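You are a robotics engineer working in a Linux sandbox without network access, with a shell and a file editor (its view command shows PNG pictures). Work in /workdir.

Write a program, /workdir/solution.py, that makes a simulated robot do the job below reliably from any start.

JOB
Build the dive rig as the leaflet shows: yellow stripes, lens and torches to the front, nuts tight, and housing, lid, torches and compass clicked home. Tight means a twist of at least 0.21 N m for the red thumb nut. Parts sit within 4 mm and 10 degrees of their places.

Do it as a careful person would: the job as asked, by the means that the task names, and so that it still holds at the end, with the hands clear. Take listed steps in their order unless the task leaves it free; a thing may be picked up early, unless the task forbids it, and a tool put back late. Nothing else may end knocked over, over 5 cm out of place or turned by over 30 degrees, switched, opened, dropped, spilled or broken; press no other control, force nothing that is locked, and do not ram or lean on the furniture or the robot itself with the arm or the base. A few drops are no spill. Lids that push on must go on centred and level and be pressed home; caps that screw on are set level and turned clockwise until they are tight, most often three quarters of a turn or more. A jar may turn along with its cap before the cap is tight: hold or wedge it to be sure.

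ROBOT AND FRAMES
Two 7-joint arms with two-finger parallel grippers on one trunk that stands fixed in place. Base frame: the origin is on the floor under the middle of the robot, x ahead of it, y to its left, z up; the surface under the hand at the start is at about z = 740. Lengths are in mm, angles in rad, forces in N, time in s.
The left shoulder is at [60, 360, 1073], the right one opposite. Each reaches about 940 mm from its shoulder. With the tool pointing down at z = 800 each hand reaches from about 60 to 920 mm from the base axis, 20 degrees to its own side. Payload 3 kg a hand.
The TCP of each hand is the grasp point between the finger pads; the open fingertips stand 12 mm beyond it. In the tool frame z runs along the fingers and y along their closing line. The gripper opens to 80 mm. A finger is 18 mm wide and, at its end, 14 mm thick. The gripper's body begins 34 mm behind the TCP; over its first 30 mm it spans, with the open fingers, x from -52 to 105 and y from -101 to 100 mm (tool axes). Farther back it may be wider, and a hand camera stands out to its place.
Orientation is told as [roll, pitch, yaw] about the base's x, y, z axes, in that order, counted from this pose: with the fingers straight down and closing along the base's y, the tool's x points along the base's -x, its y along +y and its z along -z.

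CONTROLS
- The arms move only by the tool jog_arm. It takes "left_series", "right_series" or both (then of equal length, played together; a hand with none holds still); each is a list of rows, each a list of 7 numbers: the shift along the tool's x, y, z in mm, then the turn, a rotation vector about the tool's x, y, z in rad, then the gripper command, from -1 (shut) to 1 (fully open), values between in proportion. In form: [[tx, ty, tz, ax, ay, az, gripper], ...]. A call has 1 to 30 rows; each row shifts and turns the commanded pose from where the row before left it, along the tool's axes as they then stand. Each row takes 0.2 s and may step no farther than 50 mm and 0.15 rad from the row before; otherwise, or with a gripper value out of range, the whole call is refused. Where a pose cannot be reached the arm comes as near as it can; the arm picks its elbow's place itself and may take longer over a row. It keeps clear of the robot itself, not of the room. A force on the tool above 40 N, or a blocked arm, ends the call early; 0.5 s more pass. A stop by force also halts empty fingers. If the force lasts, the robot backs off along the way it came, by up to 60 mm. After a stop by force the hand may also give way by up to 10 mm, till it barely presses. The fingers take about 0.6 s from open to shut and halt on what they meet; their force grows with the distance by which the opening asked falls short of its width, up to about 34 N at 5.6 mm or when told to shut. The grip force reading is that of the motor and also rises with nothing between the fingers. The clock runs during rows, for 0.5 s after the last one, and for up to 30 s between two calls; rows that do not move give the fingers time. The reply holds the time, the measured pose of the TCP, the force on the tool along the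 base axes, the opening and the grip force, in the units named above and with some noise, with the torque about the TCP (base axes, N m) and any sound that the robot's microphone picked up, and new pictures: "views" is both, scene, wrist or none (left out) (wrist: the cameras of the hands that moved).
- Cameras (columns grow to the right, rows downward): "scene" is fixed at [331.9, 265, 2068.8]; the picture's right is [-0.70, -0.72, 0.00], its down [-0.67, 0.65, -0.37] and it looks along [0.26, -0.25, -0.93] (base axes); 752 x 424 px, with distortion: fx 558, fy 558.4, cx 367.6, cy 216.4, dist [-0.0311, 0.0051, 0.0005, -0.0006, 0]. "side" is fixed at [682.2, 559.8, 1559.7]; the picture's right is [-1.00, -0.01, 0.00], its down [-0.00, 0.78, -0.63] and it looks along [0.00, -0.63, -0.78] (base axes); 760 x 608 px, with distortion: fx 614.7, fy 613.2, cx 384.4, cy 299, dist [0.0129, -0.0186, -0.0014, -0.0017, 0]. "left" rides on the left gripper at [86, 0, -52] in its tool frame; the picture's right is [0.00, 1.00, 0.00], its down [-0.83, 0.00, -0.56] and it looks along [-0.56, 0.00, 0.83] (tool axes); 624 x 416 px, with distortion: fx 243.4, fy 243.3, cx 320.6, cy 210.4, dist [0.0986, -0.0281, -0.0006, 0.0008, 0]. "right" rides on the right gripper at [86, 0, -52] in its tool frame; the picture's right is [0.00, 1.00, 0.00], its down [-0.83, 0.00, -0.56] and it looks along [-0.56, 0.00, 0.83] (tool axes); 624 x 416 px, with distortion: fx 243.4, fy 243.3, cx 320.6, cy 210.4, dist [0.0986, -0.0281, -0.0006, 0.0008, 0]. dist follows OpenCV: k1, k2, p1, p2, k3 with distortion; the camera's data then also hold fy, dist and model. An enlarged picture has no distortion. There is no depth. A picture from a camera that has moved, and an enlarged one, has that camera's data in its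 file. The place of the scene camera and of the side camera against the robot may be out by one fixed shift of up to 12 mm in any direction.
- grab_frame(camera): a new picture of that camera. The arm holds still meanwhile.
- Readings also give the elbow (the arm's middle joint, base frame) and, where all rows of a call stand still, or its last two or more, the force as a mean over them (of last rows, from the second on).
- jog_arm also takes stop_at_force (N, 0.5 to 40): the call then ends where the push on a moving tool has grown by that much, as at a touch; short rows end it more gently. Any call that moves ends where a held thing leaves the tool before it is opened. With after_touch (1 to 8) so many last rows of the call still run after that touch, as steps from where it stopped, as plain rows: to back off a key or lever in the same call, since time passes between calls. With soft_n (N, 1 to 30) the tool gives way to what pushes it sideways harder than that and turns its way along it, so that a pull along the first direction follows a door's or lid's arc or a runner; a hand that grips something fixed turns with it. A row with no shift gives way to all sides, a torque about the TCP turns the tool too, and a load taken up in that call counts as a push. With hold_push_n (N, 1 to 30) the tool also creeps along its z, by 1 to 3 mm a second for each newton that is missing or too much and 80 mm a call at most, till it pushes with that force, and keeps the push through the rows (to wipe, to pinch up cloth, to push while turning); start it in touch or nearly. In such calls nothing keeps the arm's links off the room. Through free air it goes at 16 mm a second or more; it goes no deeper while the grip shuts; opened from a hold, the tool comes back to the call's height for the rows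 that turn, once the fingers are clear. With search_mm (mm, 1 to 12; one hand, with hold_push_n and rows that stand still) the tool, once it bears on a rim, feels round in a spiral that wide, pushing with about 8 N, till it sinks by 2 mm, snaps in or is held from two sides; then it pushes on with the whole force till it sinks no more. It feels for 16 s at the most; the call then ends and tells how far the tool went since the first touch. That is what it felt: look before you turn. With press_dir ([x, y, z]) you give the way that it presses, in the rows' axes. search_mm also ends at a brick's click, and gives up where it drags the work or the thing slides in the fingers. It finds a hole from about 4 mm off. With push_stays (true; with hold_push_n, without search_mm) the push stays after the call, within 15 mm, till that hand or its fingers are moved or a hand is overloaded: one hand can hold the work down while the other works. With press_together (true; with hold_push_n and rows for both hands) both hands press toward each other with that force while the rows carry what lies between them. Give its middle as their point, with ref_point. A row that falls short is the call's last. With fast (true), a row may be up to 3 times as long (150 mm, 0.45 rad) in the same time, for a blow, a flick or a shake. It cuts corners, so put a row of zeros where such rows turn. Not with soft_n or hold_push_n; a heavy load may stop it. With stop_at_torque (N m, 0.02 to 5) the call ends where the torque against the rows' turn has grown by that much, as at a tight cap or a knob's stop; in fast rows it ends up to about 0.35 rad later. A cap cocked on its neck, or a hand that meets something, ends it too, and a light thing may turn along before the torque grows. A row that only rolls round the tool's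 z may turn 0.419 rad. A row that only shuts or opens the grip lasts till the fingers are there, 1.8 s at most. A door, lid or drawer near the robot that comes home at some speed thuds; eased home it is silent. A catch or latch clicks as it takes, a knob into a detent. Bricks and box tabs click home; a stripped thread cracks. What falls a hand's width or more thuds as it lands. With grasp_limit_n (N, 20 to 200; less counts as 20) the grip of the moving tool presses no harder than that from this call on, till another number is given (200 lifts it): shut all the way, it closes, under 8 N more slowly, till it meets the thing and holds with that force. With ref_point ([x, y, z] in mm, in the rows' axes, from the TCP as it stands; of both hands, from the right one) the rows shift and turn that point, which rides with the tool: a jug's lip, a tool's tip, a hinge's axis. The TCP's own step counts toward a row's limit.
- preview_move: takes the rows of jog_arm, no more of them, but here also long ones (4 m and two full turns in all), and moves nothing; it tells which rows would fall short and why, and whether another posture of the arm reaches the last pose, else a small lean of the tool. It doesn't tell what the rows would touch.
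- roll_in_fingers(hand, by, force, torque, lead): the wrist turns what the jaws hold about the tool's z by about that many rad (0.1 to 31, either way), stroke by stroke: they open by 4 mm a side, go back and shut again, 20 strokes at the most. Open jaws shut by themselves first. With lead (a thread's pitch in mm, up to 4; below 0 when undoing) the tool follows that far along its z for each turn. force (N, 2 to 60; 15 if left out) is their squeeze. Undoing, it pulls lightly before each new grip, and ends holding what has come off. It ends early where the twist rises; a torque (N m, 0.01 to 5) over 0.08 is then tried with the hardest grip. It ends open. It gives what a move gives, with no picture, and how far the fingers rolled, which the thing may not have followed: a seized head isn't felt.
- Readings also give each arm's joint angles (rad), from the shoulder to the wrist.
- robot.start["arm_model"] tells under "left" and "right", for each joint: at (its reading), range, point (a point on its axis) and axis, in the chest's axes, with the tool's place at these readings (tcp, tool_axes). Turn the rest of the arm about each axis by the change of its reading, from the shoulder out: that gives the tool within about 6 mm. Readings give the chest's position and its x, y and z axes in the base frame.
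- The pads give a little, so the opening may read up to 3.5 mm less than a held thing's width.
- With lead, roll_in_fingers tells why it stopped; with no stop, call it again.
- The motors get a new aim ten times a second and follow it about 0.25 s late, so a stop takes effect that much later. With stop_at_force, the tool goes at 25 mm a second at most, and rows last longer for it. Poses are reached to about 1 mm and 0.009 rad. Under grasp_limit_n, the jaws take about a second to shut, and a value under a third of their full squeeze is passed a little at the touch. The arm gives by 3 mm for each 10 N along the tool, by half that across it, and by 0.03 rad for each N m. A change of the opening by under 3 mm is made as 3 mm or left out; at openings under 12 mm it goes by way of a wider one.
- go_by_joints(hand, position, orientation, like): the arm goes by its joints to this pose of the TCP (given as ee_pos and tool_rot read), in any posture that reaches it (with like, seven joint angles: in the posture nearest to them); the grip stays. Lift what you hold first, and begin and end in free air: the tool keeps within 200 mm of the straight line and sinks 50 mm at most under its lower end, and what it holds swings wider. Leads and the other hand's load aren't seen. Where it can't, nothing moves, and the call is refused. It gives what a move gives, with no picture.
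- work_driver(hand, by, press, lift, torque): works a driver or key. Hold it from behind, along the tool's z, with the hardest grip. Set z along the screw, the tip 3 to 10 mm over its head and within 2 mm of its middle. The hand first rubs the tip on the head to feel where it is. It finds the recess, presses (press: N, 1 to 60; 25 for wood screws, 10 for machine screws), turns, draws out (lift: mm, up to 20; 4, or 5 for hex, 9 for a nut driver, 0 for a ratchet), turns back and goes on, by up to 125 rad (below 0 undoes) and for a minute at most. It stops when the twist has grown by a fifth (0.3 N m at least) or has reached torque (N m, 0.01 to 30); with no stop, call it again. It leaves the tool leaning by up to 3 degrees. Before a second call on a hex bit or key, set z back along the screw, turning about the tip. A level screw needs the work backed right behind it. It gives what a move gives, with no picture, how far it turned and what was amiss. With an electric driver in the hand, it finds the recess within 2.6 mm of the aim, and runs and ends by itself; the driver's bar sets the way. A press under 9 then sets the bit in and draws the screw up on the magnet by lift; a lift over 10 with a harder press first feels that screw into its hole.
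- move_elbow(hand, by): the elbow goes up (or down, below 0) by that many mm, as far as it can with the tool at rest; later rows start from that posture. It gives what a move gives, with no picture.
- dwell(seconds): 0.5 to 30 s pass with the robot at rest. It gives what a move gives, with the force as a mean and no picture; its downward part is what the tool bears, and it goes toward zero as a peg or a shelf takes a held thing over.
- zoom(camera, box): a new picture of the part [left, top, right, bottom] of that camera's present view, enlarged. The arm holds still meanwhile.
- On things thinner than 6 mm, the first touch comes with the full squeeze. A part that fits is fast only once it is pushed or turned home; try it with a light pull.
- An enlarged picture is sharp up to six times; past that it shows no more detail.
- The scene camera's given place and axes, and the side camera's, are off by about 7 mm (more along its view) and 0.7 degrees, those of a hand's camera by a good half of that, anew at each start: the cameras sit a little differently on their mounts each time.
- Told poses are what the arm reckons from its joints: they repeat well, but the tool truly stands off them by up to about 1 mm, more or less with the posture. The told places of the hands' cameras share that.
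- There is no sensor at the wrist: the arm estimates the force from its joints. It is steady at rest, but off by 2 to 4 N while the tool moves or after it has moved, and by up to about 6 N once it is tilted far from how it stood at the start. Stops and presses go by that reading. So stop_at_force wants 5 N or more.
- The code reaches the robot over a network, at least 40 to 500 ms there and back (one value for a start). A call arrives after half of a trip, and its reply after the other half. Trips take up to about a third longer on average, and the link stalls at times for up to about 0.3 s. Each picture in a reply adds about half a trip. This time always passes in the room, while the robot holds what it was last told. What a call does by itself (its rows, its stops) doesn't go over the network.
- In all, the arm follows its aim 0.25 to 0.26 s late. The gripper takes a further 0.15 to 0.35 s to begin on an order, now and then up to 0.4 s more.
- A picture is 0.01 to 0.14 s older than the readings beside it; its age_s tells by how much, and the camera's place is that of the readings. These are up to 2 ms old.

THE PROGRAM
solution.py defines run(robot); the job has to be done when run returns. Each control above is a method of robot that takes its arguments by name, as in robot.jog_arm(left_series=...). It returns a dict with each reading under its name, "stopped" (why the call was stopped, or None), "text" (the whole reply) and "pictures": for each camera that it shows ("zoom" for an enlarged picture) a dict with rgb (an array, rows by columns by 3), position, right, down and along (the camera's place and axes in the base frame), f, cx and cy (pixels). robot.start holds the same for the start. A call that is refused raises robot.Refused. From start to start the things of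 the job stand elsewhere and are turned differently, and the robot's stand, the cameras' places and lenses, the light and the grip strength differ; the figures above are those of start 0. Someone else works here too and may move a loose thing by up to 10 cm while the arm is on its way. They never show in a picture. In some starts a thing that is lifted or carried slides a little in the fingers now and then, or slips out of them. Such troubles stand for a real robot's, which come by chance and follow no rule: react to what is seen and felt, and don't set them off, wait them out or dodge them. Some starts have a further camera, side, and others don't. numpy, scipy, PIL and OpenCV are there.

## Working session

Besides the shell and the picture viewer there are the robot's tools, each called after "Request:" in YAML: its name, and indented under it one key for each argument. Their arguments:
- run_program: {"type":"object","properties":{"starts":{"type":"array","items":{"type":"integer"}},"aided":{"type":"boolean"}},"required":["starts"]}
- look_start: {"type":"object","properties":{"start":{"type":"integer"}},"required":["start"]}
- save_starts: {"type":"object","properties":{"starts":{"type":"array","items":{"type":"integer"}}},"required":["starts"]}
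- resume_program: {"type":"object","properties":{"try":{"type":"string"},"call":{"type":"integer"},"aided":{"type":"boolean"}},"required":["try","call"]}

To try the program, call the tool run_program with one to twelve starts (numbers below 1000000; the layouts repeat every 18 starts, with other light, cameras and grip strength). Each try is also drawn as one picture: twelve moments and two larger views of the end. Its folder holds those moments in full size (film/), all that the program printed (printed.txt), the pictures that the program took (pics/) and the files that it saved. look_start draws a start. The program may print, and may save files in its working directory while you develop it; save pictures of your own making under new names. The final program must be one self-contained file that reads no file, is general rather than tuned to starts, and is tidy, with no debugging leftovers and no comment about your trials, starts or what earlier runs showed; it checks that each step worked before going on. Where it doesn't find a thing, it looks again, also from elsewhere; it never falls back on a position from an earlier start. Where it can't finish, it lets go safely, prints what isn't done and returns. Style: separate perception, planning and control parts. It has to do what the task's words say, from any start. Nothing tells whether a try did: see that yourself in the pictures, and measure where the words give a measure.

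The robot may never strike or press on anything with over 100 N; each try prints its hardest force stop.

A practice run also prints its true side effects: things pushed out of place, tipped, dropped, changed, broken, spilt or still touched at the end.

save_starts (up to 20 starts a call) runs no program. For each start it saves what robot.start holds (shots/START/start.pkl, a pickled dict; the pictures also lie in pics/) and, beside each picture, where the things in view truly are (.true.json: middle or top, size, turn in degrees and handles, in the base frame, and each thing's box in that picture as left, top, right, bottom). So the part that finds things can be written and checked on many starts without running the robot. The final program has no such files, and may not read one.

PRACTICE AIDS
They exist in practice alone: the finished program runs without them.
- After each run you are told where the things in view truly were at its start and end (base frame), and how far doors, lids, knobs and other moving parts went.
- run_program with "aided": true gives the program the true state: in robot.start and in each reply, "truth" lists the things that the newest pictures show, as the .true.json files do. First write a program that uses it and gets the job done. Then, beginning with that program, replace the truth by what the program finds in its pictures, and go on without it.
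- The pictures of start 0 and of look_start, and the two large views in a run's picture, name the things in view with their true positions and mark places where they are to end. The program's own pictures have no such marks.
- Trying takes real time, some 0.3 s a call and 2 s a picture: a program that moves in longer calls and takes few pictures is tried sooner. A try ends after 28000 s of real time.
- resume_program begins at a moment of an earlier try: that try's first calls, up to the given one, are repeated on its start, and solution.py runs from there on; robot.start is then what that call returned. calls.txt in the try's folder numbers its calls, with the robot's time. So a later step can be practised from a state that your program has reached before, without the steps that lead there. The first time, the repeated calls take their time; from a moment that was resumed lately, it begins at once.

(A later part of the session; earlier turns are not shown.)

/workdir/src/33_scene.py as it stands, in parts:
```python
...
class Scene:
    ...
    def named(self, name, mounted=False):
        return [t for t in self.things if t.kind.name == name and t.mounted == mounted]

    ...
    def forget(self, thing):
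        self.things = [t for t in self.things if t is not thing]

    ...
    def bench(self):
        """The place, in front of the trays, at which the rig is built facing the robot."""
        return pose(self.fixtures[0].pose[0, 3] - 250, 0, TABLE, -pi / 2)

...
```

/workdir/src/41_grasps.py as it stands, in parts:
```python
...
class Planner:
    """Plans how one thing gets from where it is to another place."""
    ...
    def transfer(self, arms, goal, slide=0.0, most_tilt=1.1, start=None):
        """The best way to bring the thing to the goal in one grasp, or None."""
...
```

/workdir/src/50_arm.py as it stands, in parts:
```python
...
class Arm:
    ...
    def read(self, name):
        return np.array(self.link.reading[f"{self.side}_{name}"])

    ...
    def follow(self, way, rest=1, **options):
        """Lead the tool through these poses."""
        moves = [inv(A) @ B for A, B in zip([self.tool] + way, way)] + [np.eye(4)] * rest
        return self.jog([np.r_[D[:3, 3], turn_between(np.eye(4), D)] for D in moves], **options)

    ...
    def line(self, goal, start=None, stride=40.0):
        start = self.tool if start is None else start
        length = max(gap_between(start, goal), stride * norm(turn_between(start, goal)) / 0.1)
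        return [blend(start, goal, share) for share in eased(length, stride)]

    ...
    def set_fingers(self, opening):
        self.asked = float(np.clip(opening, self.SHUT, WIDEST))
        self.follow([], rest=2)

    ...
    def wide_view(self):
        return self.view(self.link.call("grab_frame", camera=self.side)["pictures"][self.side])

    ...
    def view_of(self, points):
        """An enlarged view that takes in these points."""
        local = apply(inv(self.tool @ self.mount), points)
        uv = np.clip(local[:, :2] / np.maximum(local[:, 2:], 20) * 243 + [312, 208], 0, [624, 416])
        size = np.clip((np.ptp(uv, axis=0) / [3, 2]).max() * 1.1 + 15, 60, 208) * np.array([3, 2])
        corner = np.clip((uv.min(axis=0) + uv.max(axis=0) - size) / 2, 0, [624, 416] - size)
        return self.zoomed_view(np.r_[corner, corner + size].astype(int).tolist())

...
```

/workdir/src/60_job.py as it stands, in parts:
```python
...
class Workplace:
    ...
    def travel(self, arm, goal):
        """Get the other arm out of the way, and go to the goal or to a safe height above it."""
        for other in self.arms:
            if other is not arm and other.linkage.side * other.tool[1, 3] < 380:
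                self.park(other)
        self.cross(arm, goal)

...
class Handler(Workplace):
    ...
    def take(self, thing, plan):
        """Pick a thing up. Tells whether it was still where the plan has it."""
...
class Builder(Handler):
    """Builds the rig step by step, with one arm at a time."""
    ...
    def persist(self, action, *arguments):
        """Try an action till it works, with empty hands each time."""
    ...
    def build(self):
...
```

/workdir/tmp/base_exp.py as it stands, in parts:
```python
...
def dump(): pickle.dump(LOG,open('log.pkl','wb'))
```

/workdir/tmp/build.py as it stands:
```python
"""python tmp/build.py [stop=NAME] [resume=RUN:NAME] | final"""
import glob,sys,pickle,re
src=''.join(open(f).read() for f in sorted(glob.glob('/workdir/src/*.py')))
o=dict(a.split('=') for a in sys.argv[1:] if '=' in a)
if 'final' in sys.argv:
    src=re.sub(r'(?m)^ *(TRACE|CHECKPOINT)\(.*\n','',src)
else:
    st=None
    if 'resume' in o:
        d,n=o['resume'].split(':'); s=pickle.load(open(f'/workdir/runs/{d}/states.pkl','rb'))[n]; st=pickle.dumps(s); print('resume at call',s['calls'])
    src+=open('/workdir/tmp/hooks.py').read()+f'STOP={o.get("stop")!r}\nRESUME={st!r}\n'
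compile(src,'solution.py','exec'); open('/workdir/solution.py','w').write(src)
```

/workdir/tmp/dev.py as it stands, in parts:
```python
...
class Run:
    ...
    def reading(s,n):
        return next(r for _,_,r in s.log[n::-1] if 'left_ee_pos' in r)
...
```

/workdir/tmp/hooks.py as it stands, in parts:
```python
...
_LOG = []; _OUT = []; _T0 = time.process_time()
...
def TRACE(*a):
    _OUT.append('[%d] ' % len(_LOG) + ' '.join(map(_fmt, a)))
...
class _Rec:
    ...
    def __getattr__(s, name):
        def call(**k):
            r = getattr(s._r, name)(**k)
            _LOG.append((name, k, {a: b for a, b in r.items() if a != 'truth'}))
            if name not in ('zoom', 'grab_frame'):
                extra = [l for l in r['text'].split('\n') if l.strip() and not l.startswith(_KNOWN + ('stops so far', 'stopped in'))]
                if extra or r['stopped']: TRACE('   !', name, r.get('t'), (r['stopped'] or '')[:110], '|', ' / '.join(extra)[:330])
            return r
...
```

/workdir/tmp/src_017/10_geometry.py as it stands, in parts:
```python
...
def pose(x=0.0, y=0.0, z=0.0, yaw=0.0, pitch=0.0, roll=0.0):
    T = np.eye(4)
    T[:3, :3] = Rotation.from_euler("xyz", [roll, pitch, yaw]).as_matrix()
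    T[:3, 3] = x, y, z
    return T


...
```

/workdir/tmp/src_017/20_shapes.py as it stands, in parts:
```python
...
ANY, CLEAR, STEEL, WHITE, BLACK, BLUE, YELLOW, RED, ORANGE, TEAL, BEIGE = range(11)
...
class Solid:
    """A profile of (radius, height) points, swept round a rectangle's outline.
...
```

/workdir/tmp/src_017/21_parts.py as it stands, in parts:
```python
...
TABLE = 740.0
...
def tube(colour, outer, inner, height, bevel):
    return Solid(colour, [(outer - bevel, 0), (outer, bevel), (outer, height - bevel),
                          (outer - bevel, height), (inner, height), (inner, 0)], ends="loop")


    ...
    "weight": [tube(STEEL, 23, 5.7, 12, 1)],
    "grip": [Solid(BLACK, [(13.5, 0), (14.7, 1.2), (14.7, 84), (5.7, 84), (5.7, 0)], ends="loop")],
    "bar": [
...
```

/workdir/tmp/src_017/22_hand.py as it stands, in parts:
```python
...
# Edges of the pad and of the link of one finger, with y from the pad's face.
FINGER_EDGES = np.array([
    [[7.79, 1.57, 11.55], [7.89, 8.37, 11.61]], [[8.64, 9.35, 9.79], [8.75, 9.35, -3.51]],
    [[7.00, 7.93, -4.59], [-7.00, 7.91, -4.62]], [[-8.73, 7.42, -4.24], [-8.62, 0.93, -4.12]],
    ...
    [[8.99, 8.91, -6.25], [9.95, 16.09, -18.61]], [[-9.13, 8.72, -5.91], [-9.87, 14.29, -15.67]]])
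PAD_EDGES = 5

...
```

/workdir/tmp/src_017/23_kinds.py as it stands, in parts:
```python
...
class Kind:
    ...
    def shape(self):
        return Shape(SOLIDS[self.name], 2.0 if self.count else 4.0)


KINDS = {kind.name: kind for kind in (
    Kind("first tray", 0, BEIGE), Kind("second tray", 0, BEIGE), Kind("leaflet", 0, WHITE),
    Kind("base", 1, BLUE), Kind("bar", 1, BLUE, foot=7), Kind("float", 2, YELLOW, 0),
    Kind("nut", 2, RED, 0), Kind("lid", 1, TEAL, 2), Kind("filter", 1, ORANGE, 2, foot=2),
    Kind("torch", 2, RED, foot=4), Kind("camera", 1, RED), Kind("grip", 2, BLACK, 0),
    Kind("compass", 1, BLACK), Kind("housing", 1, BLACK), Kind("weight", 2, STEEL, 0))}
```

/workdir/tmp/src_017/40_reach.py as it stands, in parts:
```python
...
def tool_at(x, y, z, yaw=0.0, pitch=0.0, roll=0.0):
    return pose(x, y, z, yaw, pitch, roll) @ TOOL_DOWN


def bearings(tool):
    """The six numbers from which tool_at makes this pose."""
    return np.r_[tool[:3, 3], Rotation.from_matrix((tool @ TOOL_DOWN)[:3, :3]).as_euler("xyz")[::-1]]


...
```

View /workdir/tmp/m1.png

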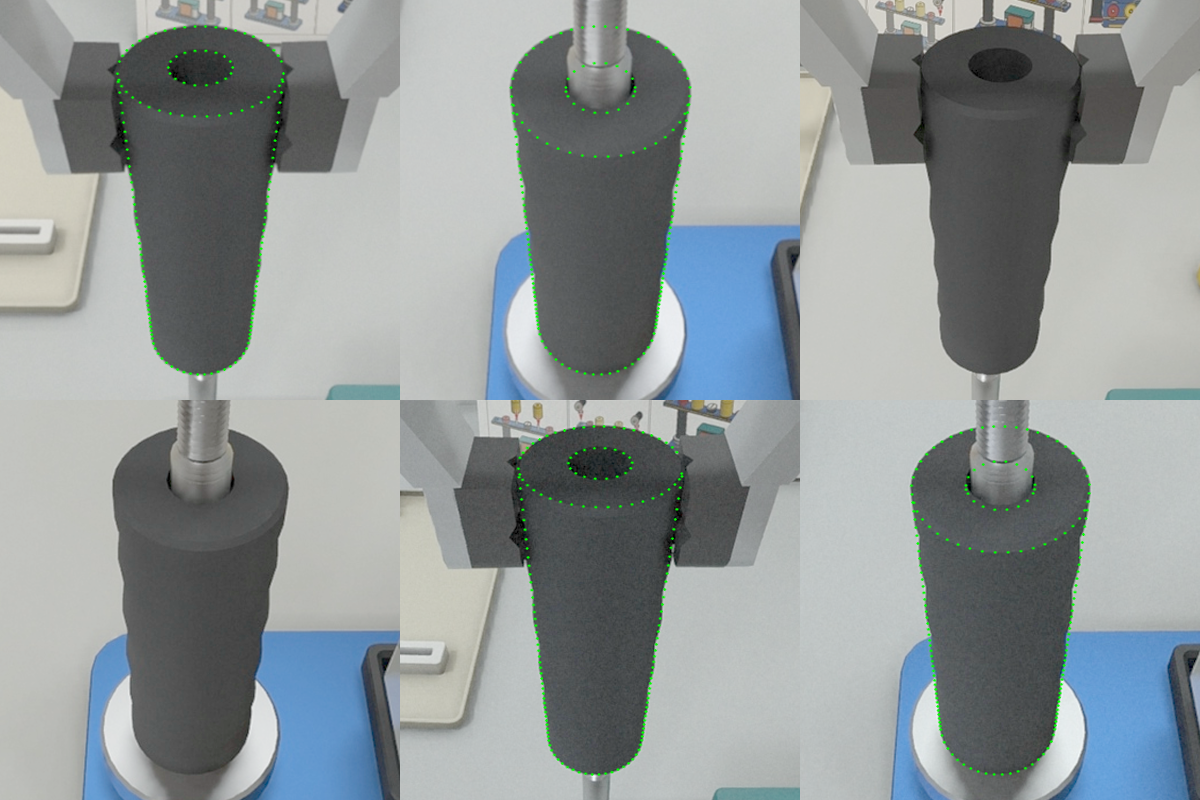

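```bash
cd /workdir; python - <<'E'
import numpy as np,re
a=open('src/21_parts.py').read()
a=a.replace('''"grip": [Solid(BLACK, [(13.5, 0), (14.7, 1.2), (14.7, 84), (5.7, 84), (5.7, 0)], ends="loop")],''','''"grip": [tube(BLACK, 14.8, 5.9, 84, 1.0)],''')
open('src/21_parts.py','w').write(a)
a=open('src/22_hand.py').read()
i=a.index('FINGER_EDGES = np.array(['); j=a.index('PAD_EDGES')
E=eval(a[i+15:j]); E=E+[0.85,0,-1.25]
f=lambda e:'[[%.2f, %.2f, %.2f], [%.2f, %.2f, %.2f]]'%tuple(e.ravel())
a=a[:i]+'FINGER_EDGES = np.array([\n'+',\n'.join('    '+f(E[k])+', '+f(E[k+1]) for k in range(0,8,2))+'])\n'+a[j:]
open('src/22_hand.py','w').write(a)
b=open('tmp/build.py').read()
b=b.replace("    src+=open('/workdir/tmp/hooks.py').read()+f'STOP","    src+=open('/workdir/tmp/hooks.py').read()+(open('/workdir/tmp/'+o['extra']).read() if 'extra' in o else '')+f'STOP")
open('tmp/build.py','w').write(b)
h=open('tmp/hooks.py').read()
h=h.replace("_LOG.append((name, k, {a: b for a, b in r.items() if a != 'truth'}))","_LOG.append((name, k, dict(r)))")
open('tmp/hooks.py','w').write(h)
E
cat > tmp/x_drops.py <<'E'
_KEY={'rig base':'base','trim weight':'weight','hand grip':'grip','rig camera':'camera','filter':'filter','top bar':'bar','float':'float','rig housing':'housing','housing lid':'lid','thumb nut':'nut','torch':'torch'}
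def _build(b):
    rng = np.random.default_rng(int(abs(b.link.reading['left_ee_pos'][0] * 100 + b.link.reading['right_ee_pos'][2] * 10)))
    b.persist(b.survey); b.persist(b.place_base); out = []; x0 = b.scene.bench[0, 3]
    slots = {s: [(x0 + dx, s * y) for y, dx in ((390, 30), (300, -20), (215, 40), (190, -40), (90, 55), (30, 0), (300, 70), (390, -40))] for s in (1, -1)}
    for name in 'camera lid housing filter grip weight grip weight compass nut float torch nut float torch bar'.split():
        try:
            kind = KINDS[name]; plans = []
            for t in b.scene.named(name):
                side = np.sign(t.pose[1, 3]); 
                if not slots[side]: side = -side
                x, y = slots[side][0]
                for yaw in (0, pi / 2, pi, -pi / 2):
                    p = Planner(b.scene, t).transfer(b.arms, pose(x, y, TABLE + 150, yaw + rng.uniform(-.6, .6)))
                    if p: plans.append((p.cost, p, t, side))
            if not plans: continue
            _, p, t, side = min(plans, key=lambda a: a[0]); arm = p.arm
            if not b.take(t, p): continue
            x, y = slots[side].pop(0); natural = rng.random() < 0.45
            T = p.place.goal @ inv(arm.in_hand); c = bearings(T)
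            c[2] = max(T[2, 3] - 150 + rng.uniform(70, 150), TABLE + (200 if abs(y) < 250 else 150))
            if not natural: c[4] = rng.choice([-1, 1]) * rng.uniform(.5, .95); c[5] = rng.uniform(-.3, .3)
            b.travel(arm, tool_at(*c[:3], c[3])); arm.follow(arm.line(tool_at(*c)))
            d = rng.uniform(0, 2 * pi); v = inv(arm.tool)[:3, :3] @ np.array([np.cos(d), np.sin(d), 0]) * (22 if natural else 8)
            arm.follow([arm.tool @ pose(*(-v * k)) for k in (1, 2, 3)])
            g = min(arm.width + 10, 80) / 40 - 1
            b.link.call('jog_arm', **{arm.side + '_series': [[*v, 0, 0, 0, g]] * 5})
            arm.load = None; arm.set_fingers(80); b.scene.forget(t)
            def eye(px, py): return tool_at(np.clip(px - 10, 380, 800), py, TABLE + 230, pitch=0.25)
            b.travel(arm, eye(x + 40, y)); wide = arm.wide_view(); tr = _LOG[-1][2].get('truth') or []
            tr = tr['things'] if isinstance(tr, dict) else tr
            cand = [np.array(q['centre'], float) for q in tr if any(n in q['name'] and k == name for n, k in _KEY.items()) and not any(norm(np.array(q['centre']) - o['spot']) < 4 for o in out)]
            spot = min(cand, key=lambda q: norm(q[:2] - [x, y])) if cand else np.array([x, y, TABLE + 10])
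            r = kind.shape.radius + (25 if cand else 80); vs = []
            for dx, dy in ((0, 90), (0, -90), (110, 0)):
                b.travel(arm, eye(spot[0] + dx, spot[1] + dy))
                vs.append(arm.view_of(spot + r * np.r_[np.eye(3), -np.eye(3)]))
            out.append(dict(name=name, natural=natural, at=(x, y), spot=spot, wide=(wide.number, wide.pose, wide.grey), views=[(w.number, w.pose, w.grey) for w in vs], known=[(t.kind.name, t.pose, t.mounted) for t in b.scene.things]))
            TRACE('drop', name, natural, (round(x), round(y)), spot)
            pickle.dump((out, [(t.kind.name, t.pose) for t in b.scene.fixtures]), open('drops.pkl', 'wb'))
        except Trouble as e:
            TRACE('TROUBLE', name, e)
            for a in b.arms:
                if a.load: b.scene.forget(a.load); a.load = None; a.set_fingers(80)
Builder.build = _build
E
python tmp/build.py extra=x_drops.py; python - <<'E'
import json,glob
print(open(glob.glob('/workdir/shots/0/pics/*left*.true.json')[0]).read()[:600])
E
```

```text
{"time_s": 0.0, "things": [{"name": "blue rig base", "centre": [729.0, -49.0, 805.0], "size": [240.0, 76.0, 131.0], "yaw": 3.0, "tilt": 0, "foot_top_z": [740.0, 871.0], "box": [182, 143, 266, 300]}, {"name": "steel trim weight", "centre": [824.0, 75.0, 746.0], "size": [46.0, 44.0, 12.0], "yaw": 3.0, "tilt": 0, "foot_top_z": [740.0, 752.0], "box": [293, 236, 315, 256]}, {"name": "black hand grip", "centre": [826.0, 260.0, 786.0], "size": [30.0, 29.0, 84.0], "yaw": -134.0, "tilt": 0, "foot_top_z": [744.0, 828.0], "box": [386, 241, 414, 284]}, {"name": "steel trim weight", "centre": [737.0, 151.0
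```

Request:
run_program:
  starts: [6,7,8,4]
  aided: true

```text
start 6: the program ran to its end; ended at 724 s after 371 calls; force stops 0; side effects: lr lamp0 was dropped, not set down; lr lamp1 was dropped, not set down; lr bar was dropped, not set down; lr grip0 was dropped, not set down; lr weight1 was dropped, not set down; lr grip1 was dropped, not set down; picture: runs/019_start6/film.png
truly, at the start (base frame, mm): blue rig base middle [717.0, -74.0, 805.0], turned -93.0 degrees; steel trim weight middle [603.0, 93.0, 746.0], turned -44.0 degrees; black hand grip middle [836.0, 270.0, 786.0], turned -33.0 degrees; steel trim weight middle [752.0, 205.0, 750.0], turned 133.0 degrees; black hand grip middle [820.0, 68.0, 782.0], turned 120.0 degrees; white rig camera middle [694.0, 295.0, 766.0], turned -91.0 degrees; orange slide filter middle [643.0, 184.0, 766.0], turned -91.0 degrees; blue top bar middle [723.0, -407.0, 771.0], turned 0.0 degrees; yellow float middle [813.0, -188.0, 762.0], turned -26.0 degrees; yellow float middle [744.0, -301.0, 766.0], turned -154.0 degrees; open-top rig housing middle [757.0, 295.0, 763.0], turned -91.0 degrees; teal housing lid middle [632.0, 296.0, 752.0], turned -91.0 degrees; red thumb nut middle [684.0, -243.0, 752.0], turned 17.0 degrees; red thumb nut middle [673.0, -325.0, 752.0], turned -90.0 degrees; black dive torch middle [819.0, -263.0, 779.0], turned -90.0 degrees; black dive torch middle [819.0, -331.0, 779.0], turned -90.0 degrees
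truly, at the end (base frame, mm): blue rig base middle [481.0, 1.0, 805.0], turned -90.0 degrees; steel trim weight middle [432.0, 357.0, 746.0], turned 81.0 degrees; black hand grip middle [571.0, 108.0, 754.0], turned 45.0 degrees; steel trim weight middle [475.0, 56.0, 763.0], turned 133.0 degrees; black hand grip middle [682.0, 292.0, 758.0], turned 102.0 degrees; white rig camera middle [534.0, 411.0, 762.0], turned 148.0 degrees; orange slide filter middle [460.0, 149.0, 742.0], turned 123.0 degrees; blue top bar middle [547.0, -325.0, 774.0], turned 0.0 degrees; yellow float middle [555.0, 75.0, 757.0], turned 43.0 degrees; yellow float middle [359.0, -164.0, 757.0], turned 86.0 degrees; open-top rig housing middle [504.0, 234.0, 764.0], turned 84.0 degrees; teal housing lid middle [434.0, 211.0, 748.0], turned 164.0 degrees; red thumb nut middle [684.0, -243.0, 752.0], turned 17.0 degrees; red thumb nut middle [415.0, -297.0, 754.0], turned -68.0 degrees; black dive torch middle [359.0, -94.0, 755.0], turned -12.0 degrees; black dive torch middle [525.0, -173.0, 755.0], turned 109.0 degrees
calls 371 t 723.6 cpu 97

start 7: the program ran to its end; ended at 630 s after 305 calls; force stops 0; side effects: lr grip1 was dropped, not set down; lr lamp0 was dropped, not set down; lr bar was dropped, not set down; lr weight1 was dropped, not set down; lr housing was dropped, not set down; pressed on wallx- with the arm or base; picture: runs/019_start7/film.png
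truly, at the start (base frame, mm): blue rig base middle [670.0, 39.0, 805.0], turned 23.0 degrees; steel trim weight middle [772.0, 219.0, 750.0], turned -92.0 degrees; black hand grip middle [781.0, 341.0, 786.0], turned -92.0 degrees; steel trim weight middle [706.0, 221.0, 750.0], turned -92.0 degrees; black hand grip middle [634.0, 248.0, 786.0], turned 133.0 degrees; white rig camera middle [639.0, 340.0, 766.0], turned -92.0 degrees; orange slide filter middle [585.0, 230.0, 766.0], turned -92.0 degrees; blue top bar middle [673.0, -357.0, 771.0], turned 0.0 degrees; yellow float middle [685.0, -220.0, 766.0], turned 19.0 degrees; yellow float middle [565.0, -135.0, 762.0], turned -30.0 degrees; open-top rig housing middle [720.0, 316.0, 763.0], turned -89.0 degrees; teal housing lid middle [577.0, 342.0, 752.0], turned -92.0 degrees; red thumb nut middle [623.0, -207.0, 752.0], turned -90.0 degrees; red thumb nut middle [623.0, -275.0, 752.0], turned -90.0 degrees; black dive torch middle [769.0, -213.0, 779.0], turned -90.0 degrees; black dive torch middle [769.0, -281.0, 779.0], turned -90.0 degrees
truly, at the end (base frame, mm): blue rig base middle [424.0, 0.0, 805.0], turned -89.0 degrees; steel trim weight middle [680.0, 260.0, 750.0], turned -133.0 degrees; black hand grip middle [584.0, 313.0, 758.0], turned 94.0 degrees; steel trim weight middle [432.0, 61.0, 762.0], turned 29.0 degrees; black hand grip middle [535.0, 110.0, 754.0], turned -66.0 degrees; white rig camera middle [465.0, 449.0, 753.0], turned 56.0 degrees; orange slide filter middle [403.0, 184.0, 760.0], turned -10.0 degrees; blue top bar middle [432.0, -55.0, 776.0], turned 42.0 degrees; yellow float middle [685.0, -220.0, 766.0], turned 19.0 degrees; yellow float middle [435.0, -182.0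, 762.0], turned 149.0 degrees; open-top rig housing middle [262.0, 36.0, 764.0], turned 41.0 degrees; teal housing lid middle [458.0, 360.0, 748.0], turned 27.0 degrees; red thumb nut middle [623.0, -207.0, 752.0], turned -90.0 degrees; red thumb nut middle [472.0, -327.0, 748.0], turned -108.0 degrees; black dive torch middle [310.0, -48.0, 755.0], turned -69.0 degrees; black dive torch middle [769.0, -281.0, 779.0], turned -90.0 degrees
calls 305 t 629.4 cpu 95

start 8: the program ran to its end; ended at 700 s after 344 calls; force stops 0; side effects: lr lamp1 was dropped, not set down; lr weight1 was dropped, not set down; lr bar was dropped, not set down; lr grip0 was dropped, not set down; lr camera was dropped, not set down; lr grip1 was dropped, not set down; picture: runs/019_start8/film.png
truly, at the start (base frame, mm): blue rig base middle [640.0, -55.0, 805.0], turned -172.0 degrees; steel trim weight middle [756.0, 108.0, 750.0], turned -40.0 degrees; black hand grip middle [777.0, 241.0, 786.0], turned -90.0 degrees; steel trim weight middle [644.0, 117.0, 750.0], turned -65.0 degrees; black hand grip middle [605.0, 39.0, 782.0], turned -76.0 degrees; white rig camera middle [635.0, 235.0, 766.0], turned -90.0 degrees; orange slide filter middle [585.0, 123.0, 766.0], turned -90.0 degrees; blue top bar middle [705.0, -496.0, 769.0], turned 175.0 degrees; yellow float middle [704.0, -343.0, 766.0], turned 49.0 degrees; yellow float middle [771.0, -226.0, 762.0], turned 110.0 degrees; open-top rig housing middle [698.0, 235.0, 763.0], turned -90.0 degrees; teal housing lid middle [573.0, 235.0, 752.0], turned -90.0 degrees; red thumb nut middle [623.0, -307.0, 752.0], turned -90.0 degrees; red thumb nut middle [637.0, -378.0, 752.0], turned 164.0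 degrees; black dive torch middle [769.0, -313.0, 779.0], turned -90.0 degrees; black dive torch middle [769.0, -381.0, 779.0], turned -90.0 degrees
truly, at the end (base frame, mm): blue rig base middle [423.0, 1.0, 805.0], turned -90.0 degrees; steel trim weight middle [756.0, 108.0, 750.0], turned -40.0 degrees; black hand grip middle [356.0, 188.0, 782.0], turned -88.0 degrees; steel trim weight middle [515.0, 67.0, 751.0], turned 19.0 degrees; black hand grip middle [326.0, -69.0, 754.0], turned 154.0 degrees; white rig camera middle [414.0, 386.0, 762.0], turned -176.0 degrees; orange slide filter middle [443.0, 209.0, 742.0], turned 11.0 degrees; blue top bar middle [337.0, -371.0, 757.0], turned -29.0 degrees; yellow float middle [568.0, -219.0, 757.0], turned 137.0 degrees; yellow float middle [550.0, -19.0, 757.0], turned -87.0 degrees; open-top rig housing middle [698.0, 235.0, 763.0], turned -90.0 degrees; teal housing lid middle [359.0, 321.0, 748.0], turned 149.0 degrees; red thumb nut middle [417.0, -69.0, 760.0], turned 37.0 degrees; red thumb nut middle [451.0, -315.0, 748.0], turned 167.0 degrees; black dive torch middle [499.0, -329.0, 771.0], turned -72.0 degrees; black dive torch middle [361.0, -196.0, 768.0], turned -83.0 degrees
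calls 344 t 699.5 cpu 80

start 4: the program ran to its end; ended at 682 s after 313 calls; force stops 0; side effects: lr filter on the floor; lr grip1 was dropped, not set down; lr weight0 was dropped, not set down; lr lamp1 was dropped, not set down; lr grip0 was dropped, not set down; lr lamp0 was dropped, not set down; picture: runs/019_start4/film.png
truly, at the start (base frame, mm): blue rig base middle [625.0, -5.0, 805.0], turned 51.0 degrees; steel trim weight middle [771.0, 222.0, 750.0], turned -92.0 degrees; black hand grip middle [760.0, 343.0, 786.0], turned 22.0 degrees; steel trim weight middle [705.0, 225.0, 750.0], turned -92.0 degrees; black hand grip middle [649.0, 232.0, 786.0], turned 35.0 degrees; white rig camera middle [763.0, 133.0, 762.0], turned -93.0 degrees; orange slide filter middle [583.0, 233.0, 766.0], turned -92.0 degrees; blue top bar middle [626.0, -407.0, 767.0], turned -1.0 degrees; yellow float middle [798.0, -137.0, 762.0], turned -136.0 degrees; yellow float middle [686.0, -250.0, 766.0], turned -171.0 degrees; open-top rig housing middle [700.0, 341.0, 763.0], turned -92.0 degrees; teal housing lid middle [575.0, 345.0, 752.0], turned -92.0 degrees; red thumb nut middle [623.0, -205.0, 752.0], turned 14.0 degrees; red thumb nut middle [622.0, -283.0, 752.0], turned -88.0 degrees; black dive torch middle [766.0, -216.0, 779.0], turned -88.0 degrees; black dive torch middle [768.0, -284.0, 779.0], turned -88.0 degrees
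truly, at the end (base frame, mm): 
calls 313 t 682.1 cpu 91
```

```bash
cd /workdir && wc -l src/*.py && ls runs | tail -12 && ls tmp | head -100 && nproc && free -g
```

```text
   12 src/00_head.py
   81 src/10_geometry.py
  152 src/20_shapes.py
   79 src/21_parts.py
   66 src/22_hand.py
   26 src/23_kinds.py
  209 src/30_view.py
  121 src/31_fit.py
  123 src/32_find.py
  221 src/33_scene.py
  125 src/40_reach.py
  193 src/41_grasps.py
   37 src/42_steps.py
  173 src/50_arm.py
  391 src/60_job.py
 2009 total
014_start0
015_start0
016_start0
017_start0
018_start1
018_start2
018_start3
018_start5
019_start4
019_start6
019_start7
019_start8
a.txt
b.txt
ba.pkl
base_exp.py
build.py
cal0.pkl
cal0b.pkl
dev.py
dims.py
exp2.py
fx.pkl
hooks.py
m1.png
m2.png
mont.py
scene0.pkl
scene1.pkl
scene11.pkl
scene12.pkl
scene14.pkl
scene16.pkl
scene17.pkl
scene2.pkl
scene4.pkl
scene8.pkl
scene9.pkl
src_017
t1.py
t10.py
t11.py
t12.py
t13.py
t14.py
t15.py
t16.py
t17.py
t18.py
t19.py
t2.py
t20.py
t21.py
t22.py
t23.py
t24.py
t3.py
t4.py
t5.py
t6.py
t7.py
t8.py
t9.py
tr.sh
truth.py
v.py
x_drops.py
2
               total        used        free      shared  buff/cache   available
Mem:               3           0           3           0           0           3
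Swap:              0           0           0
```

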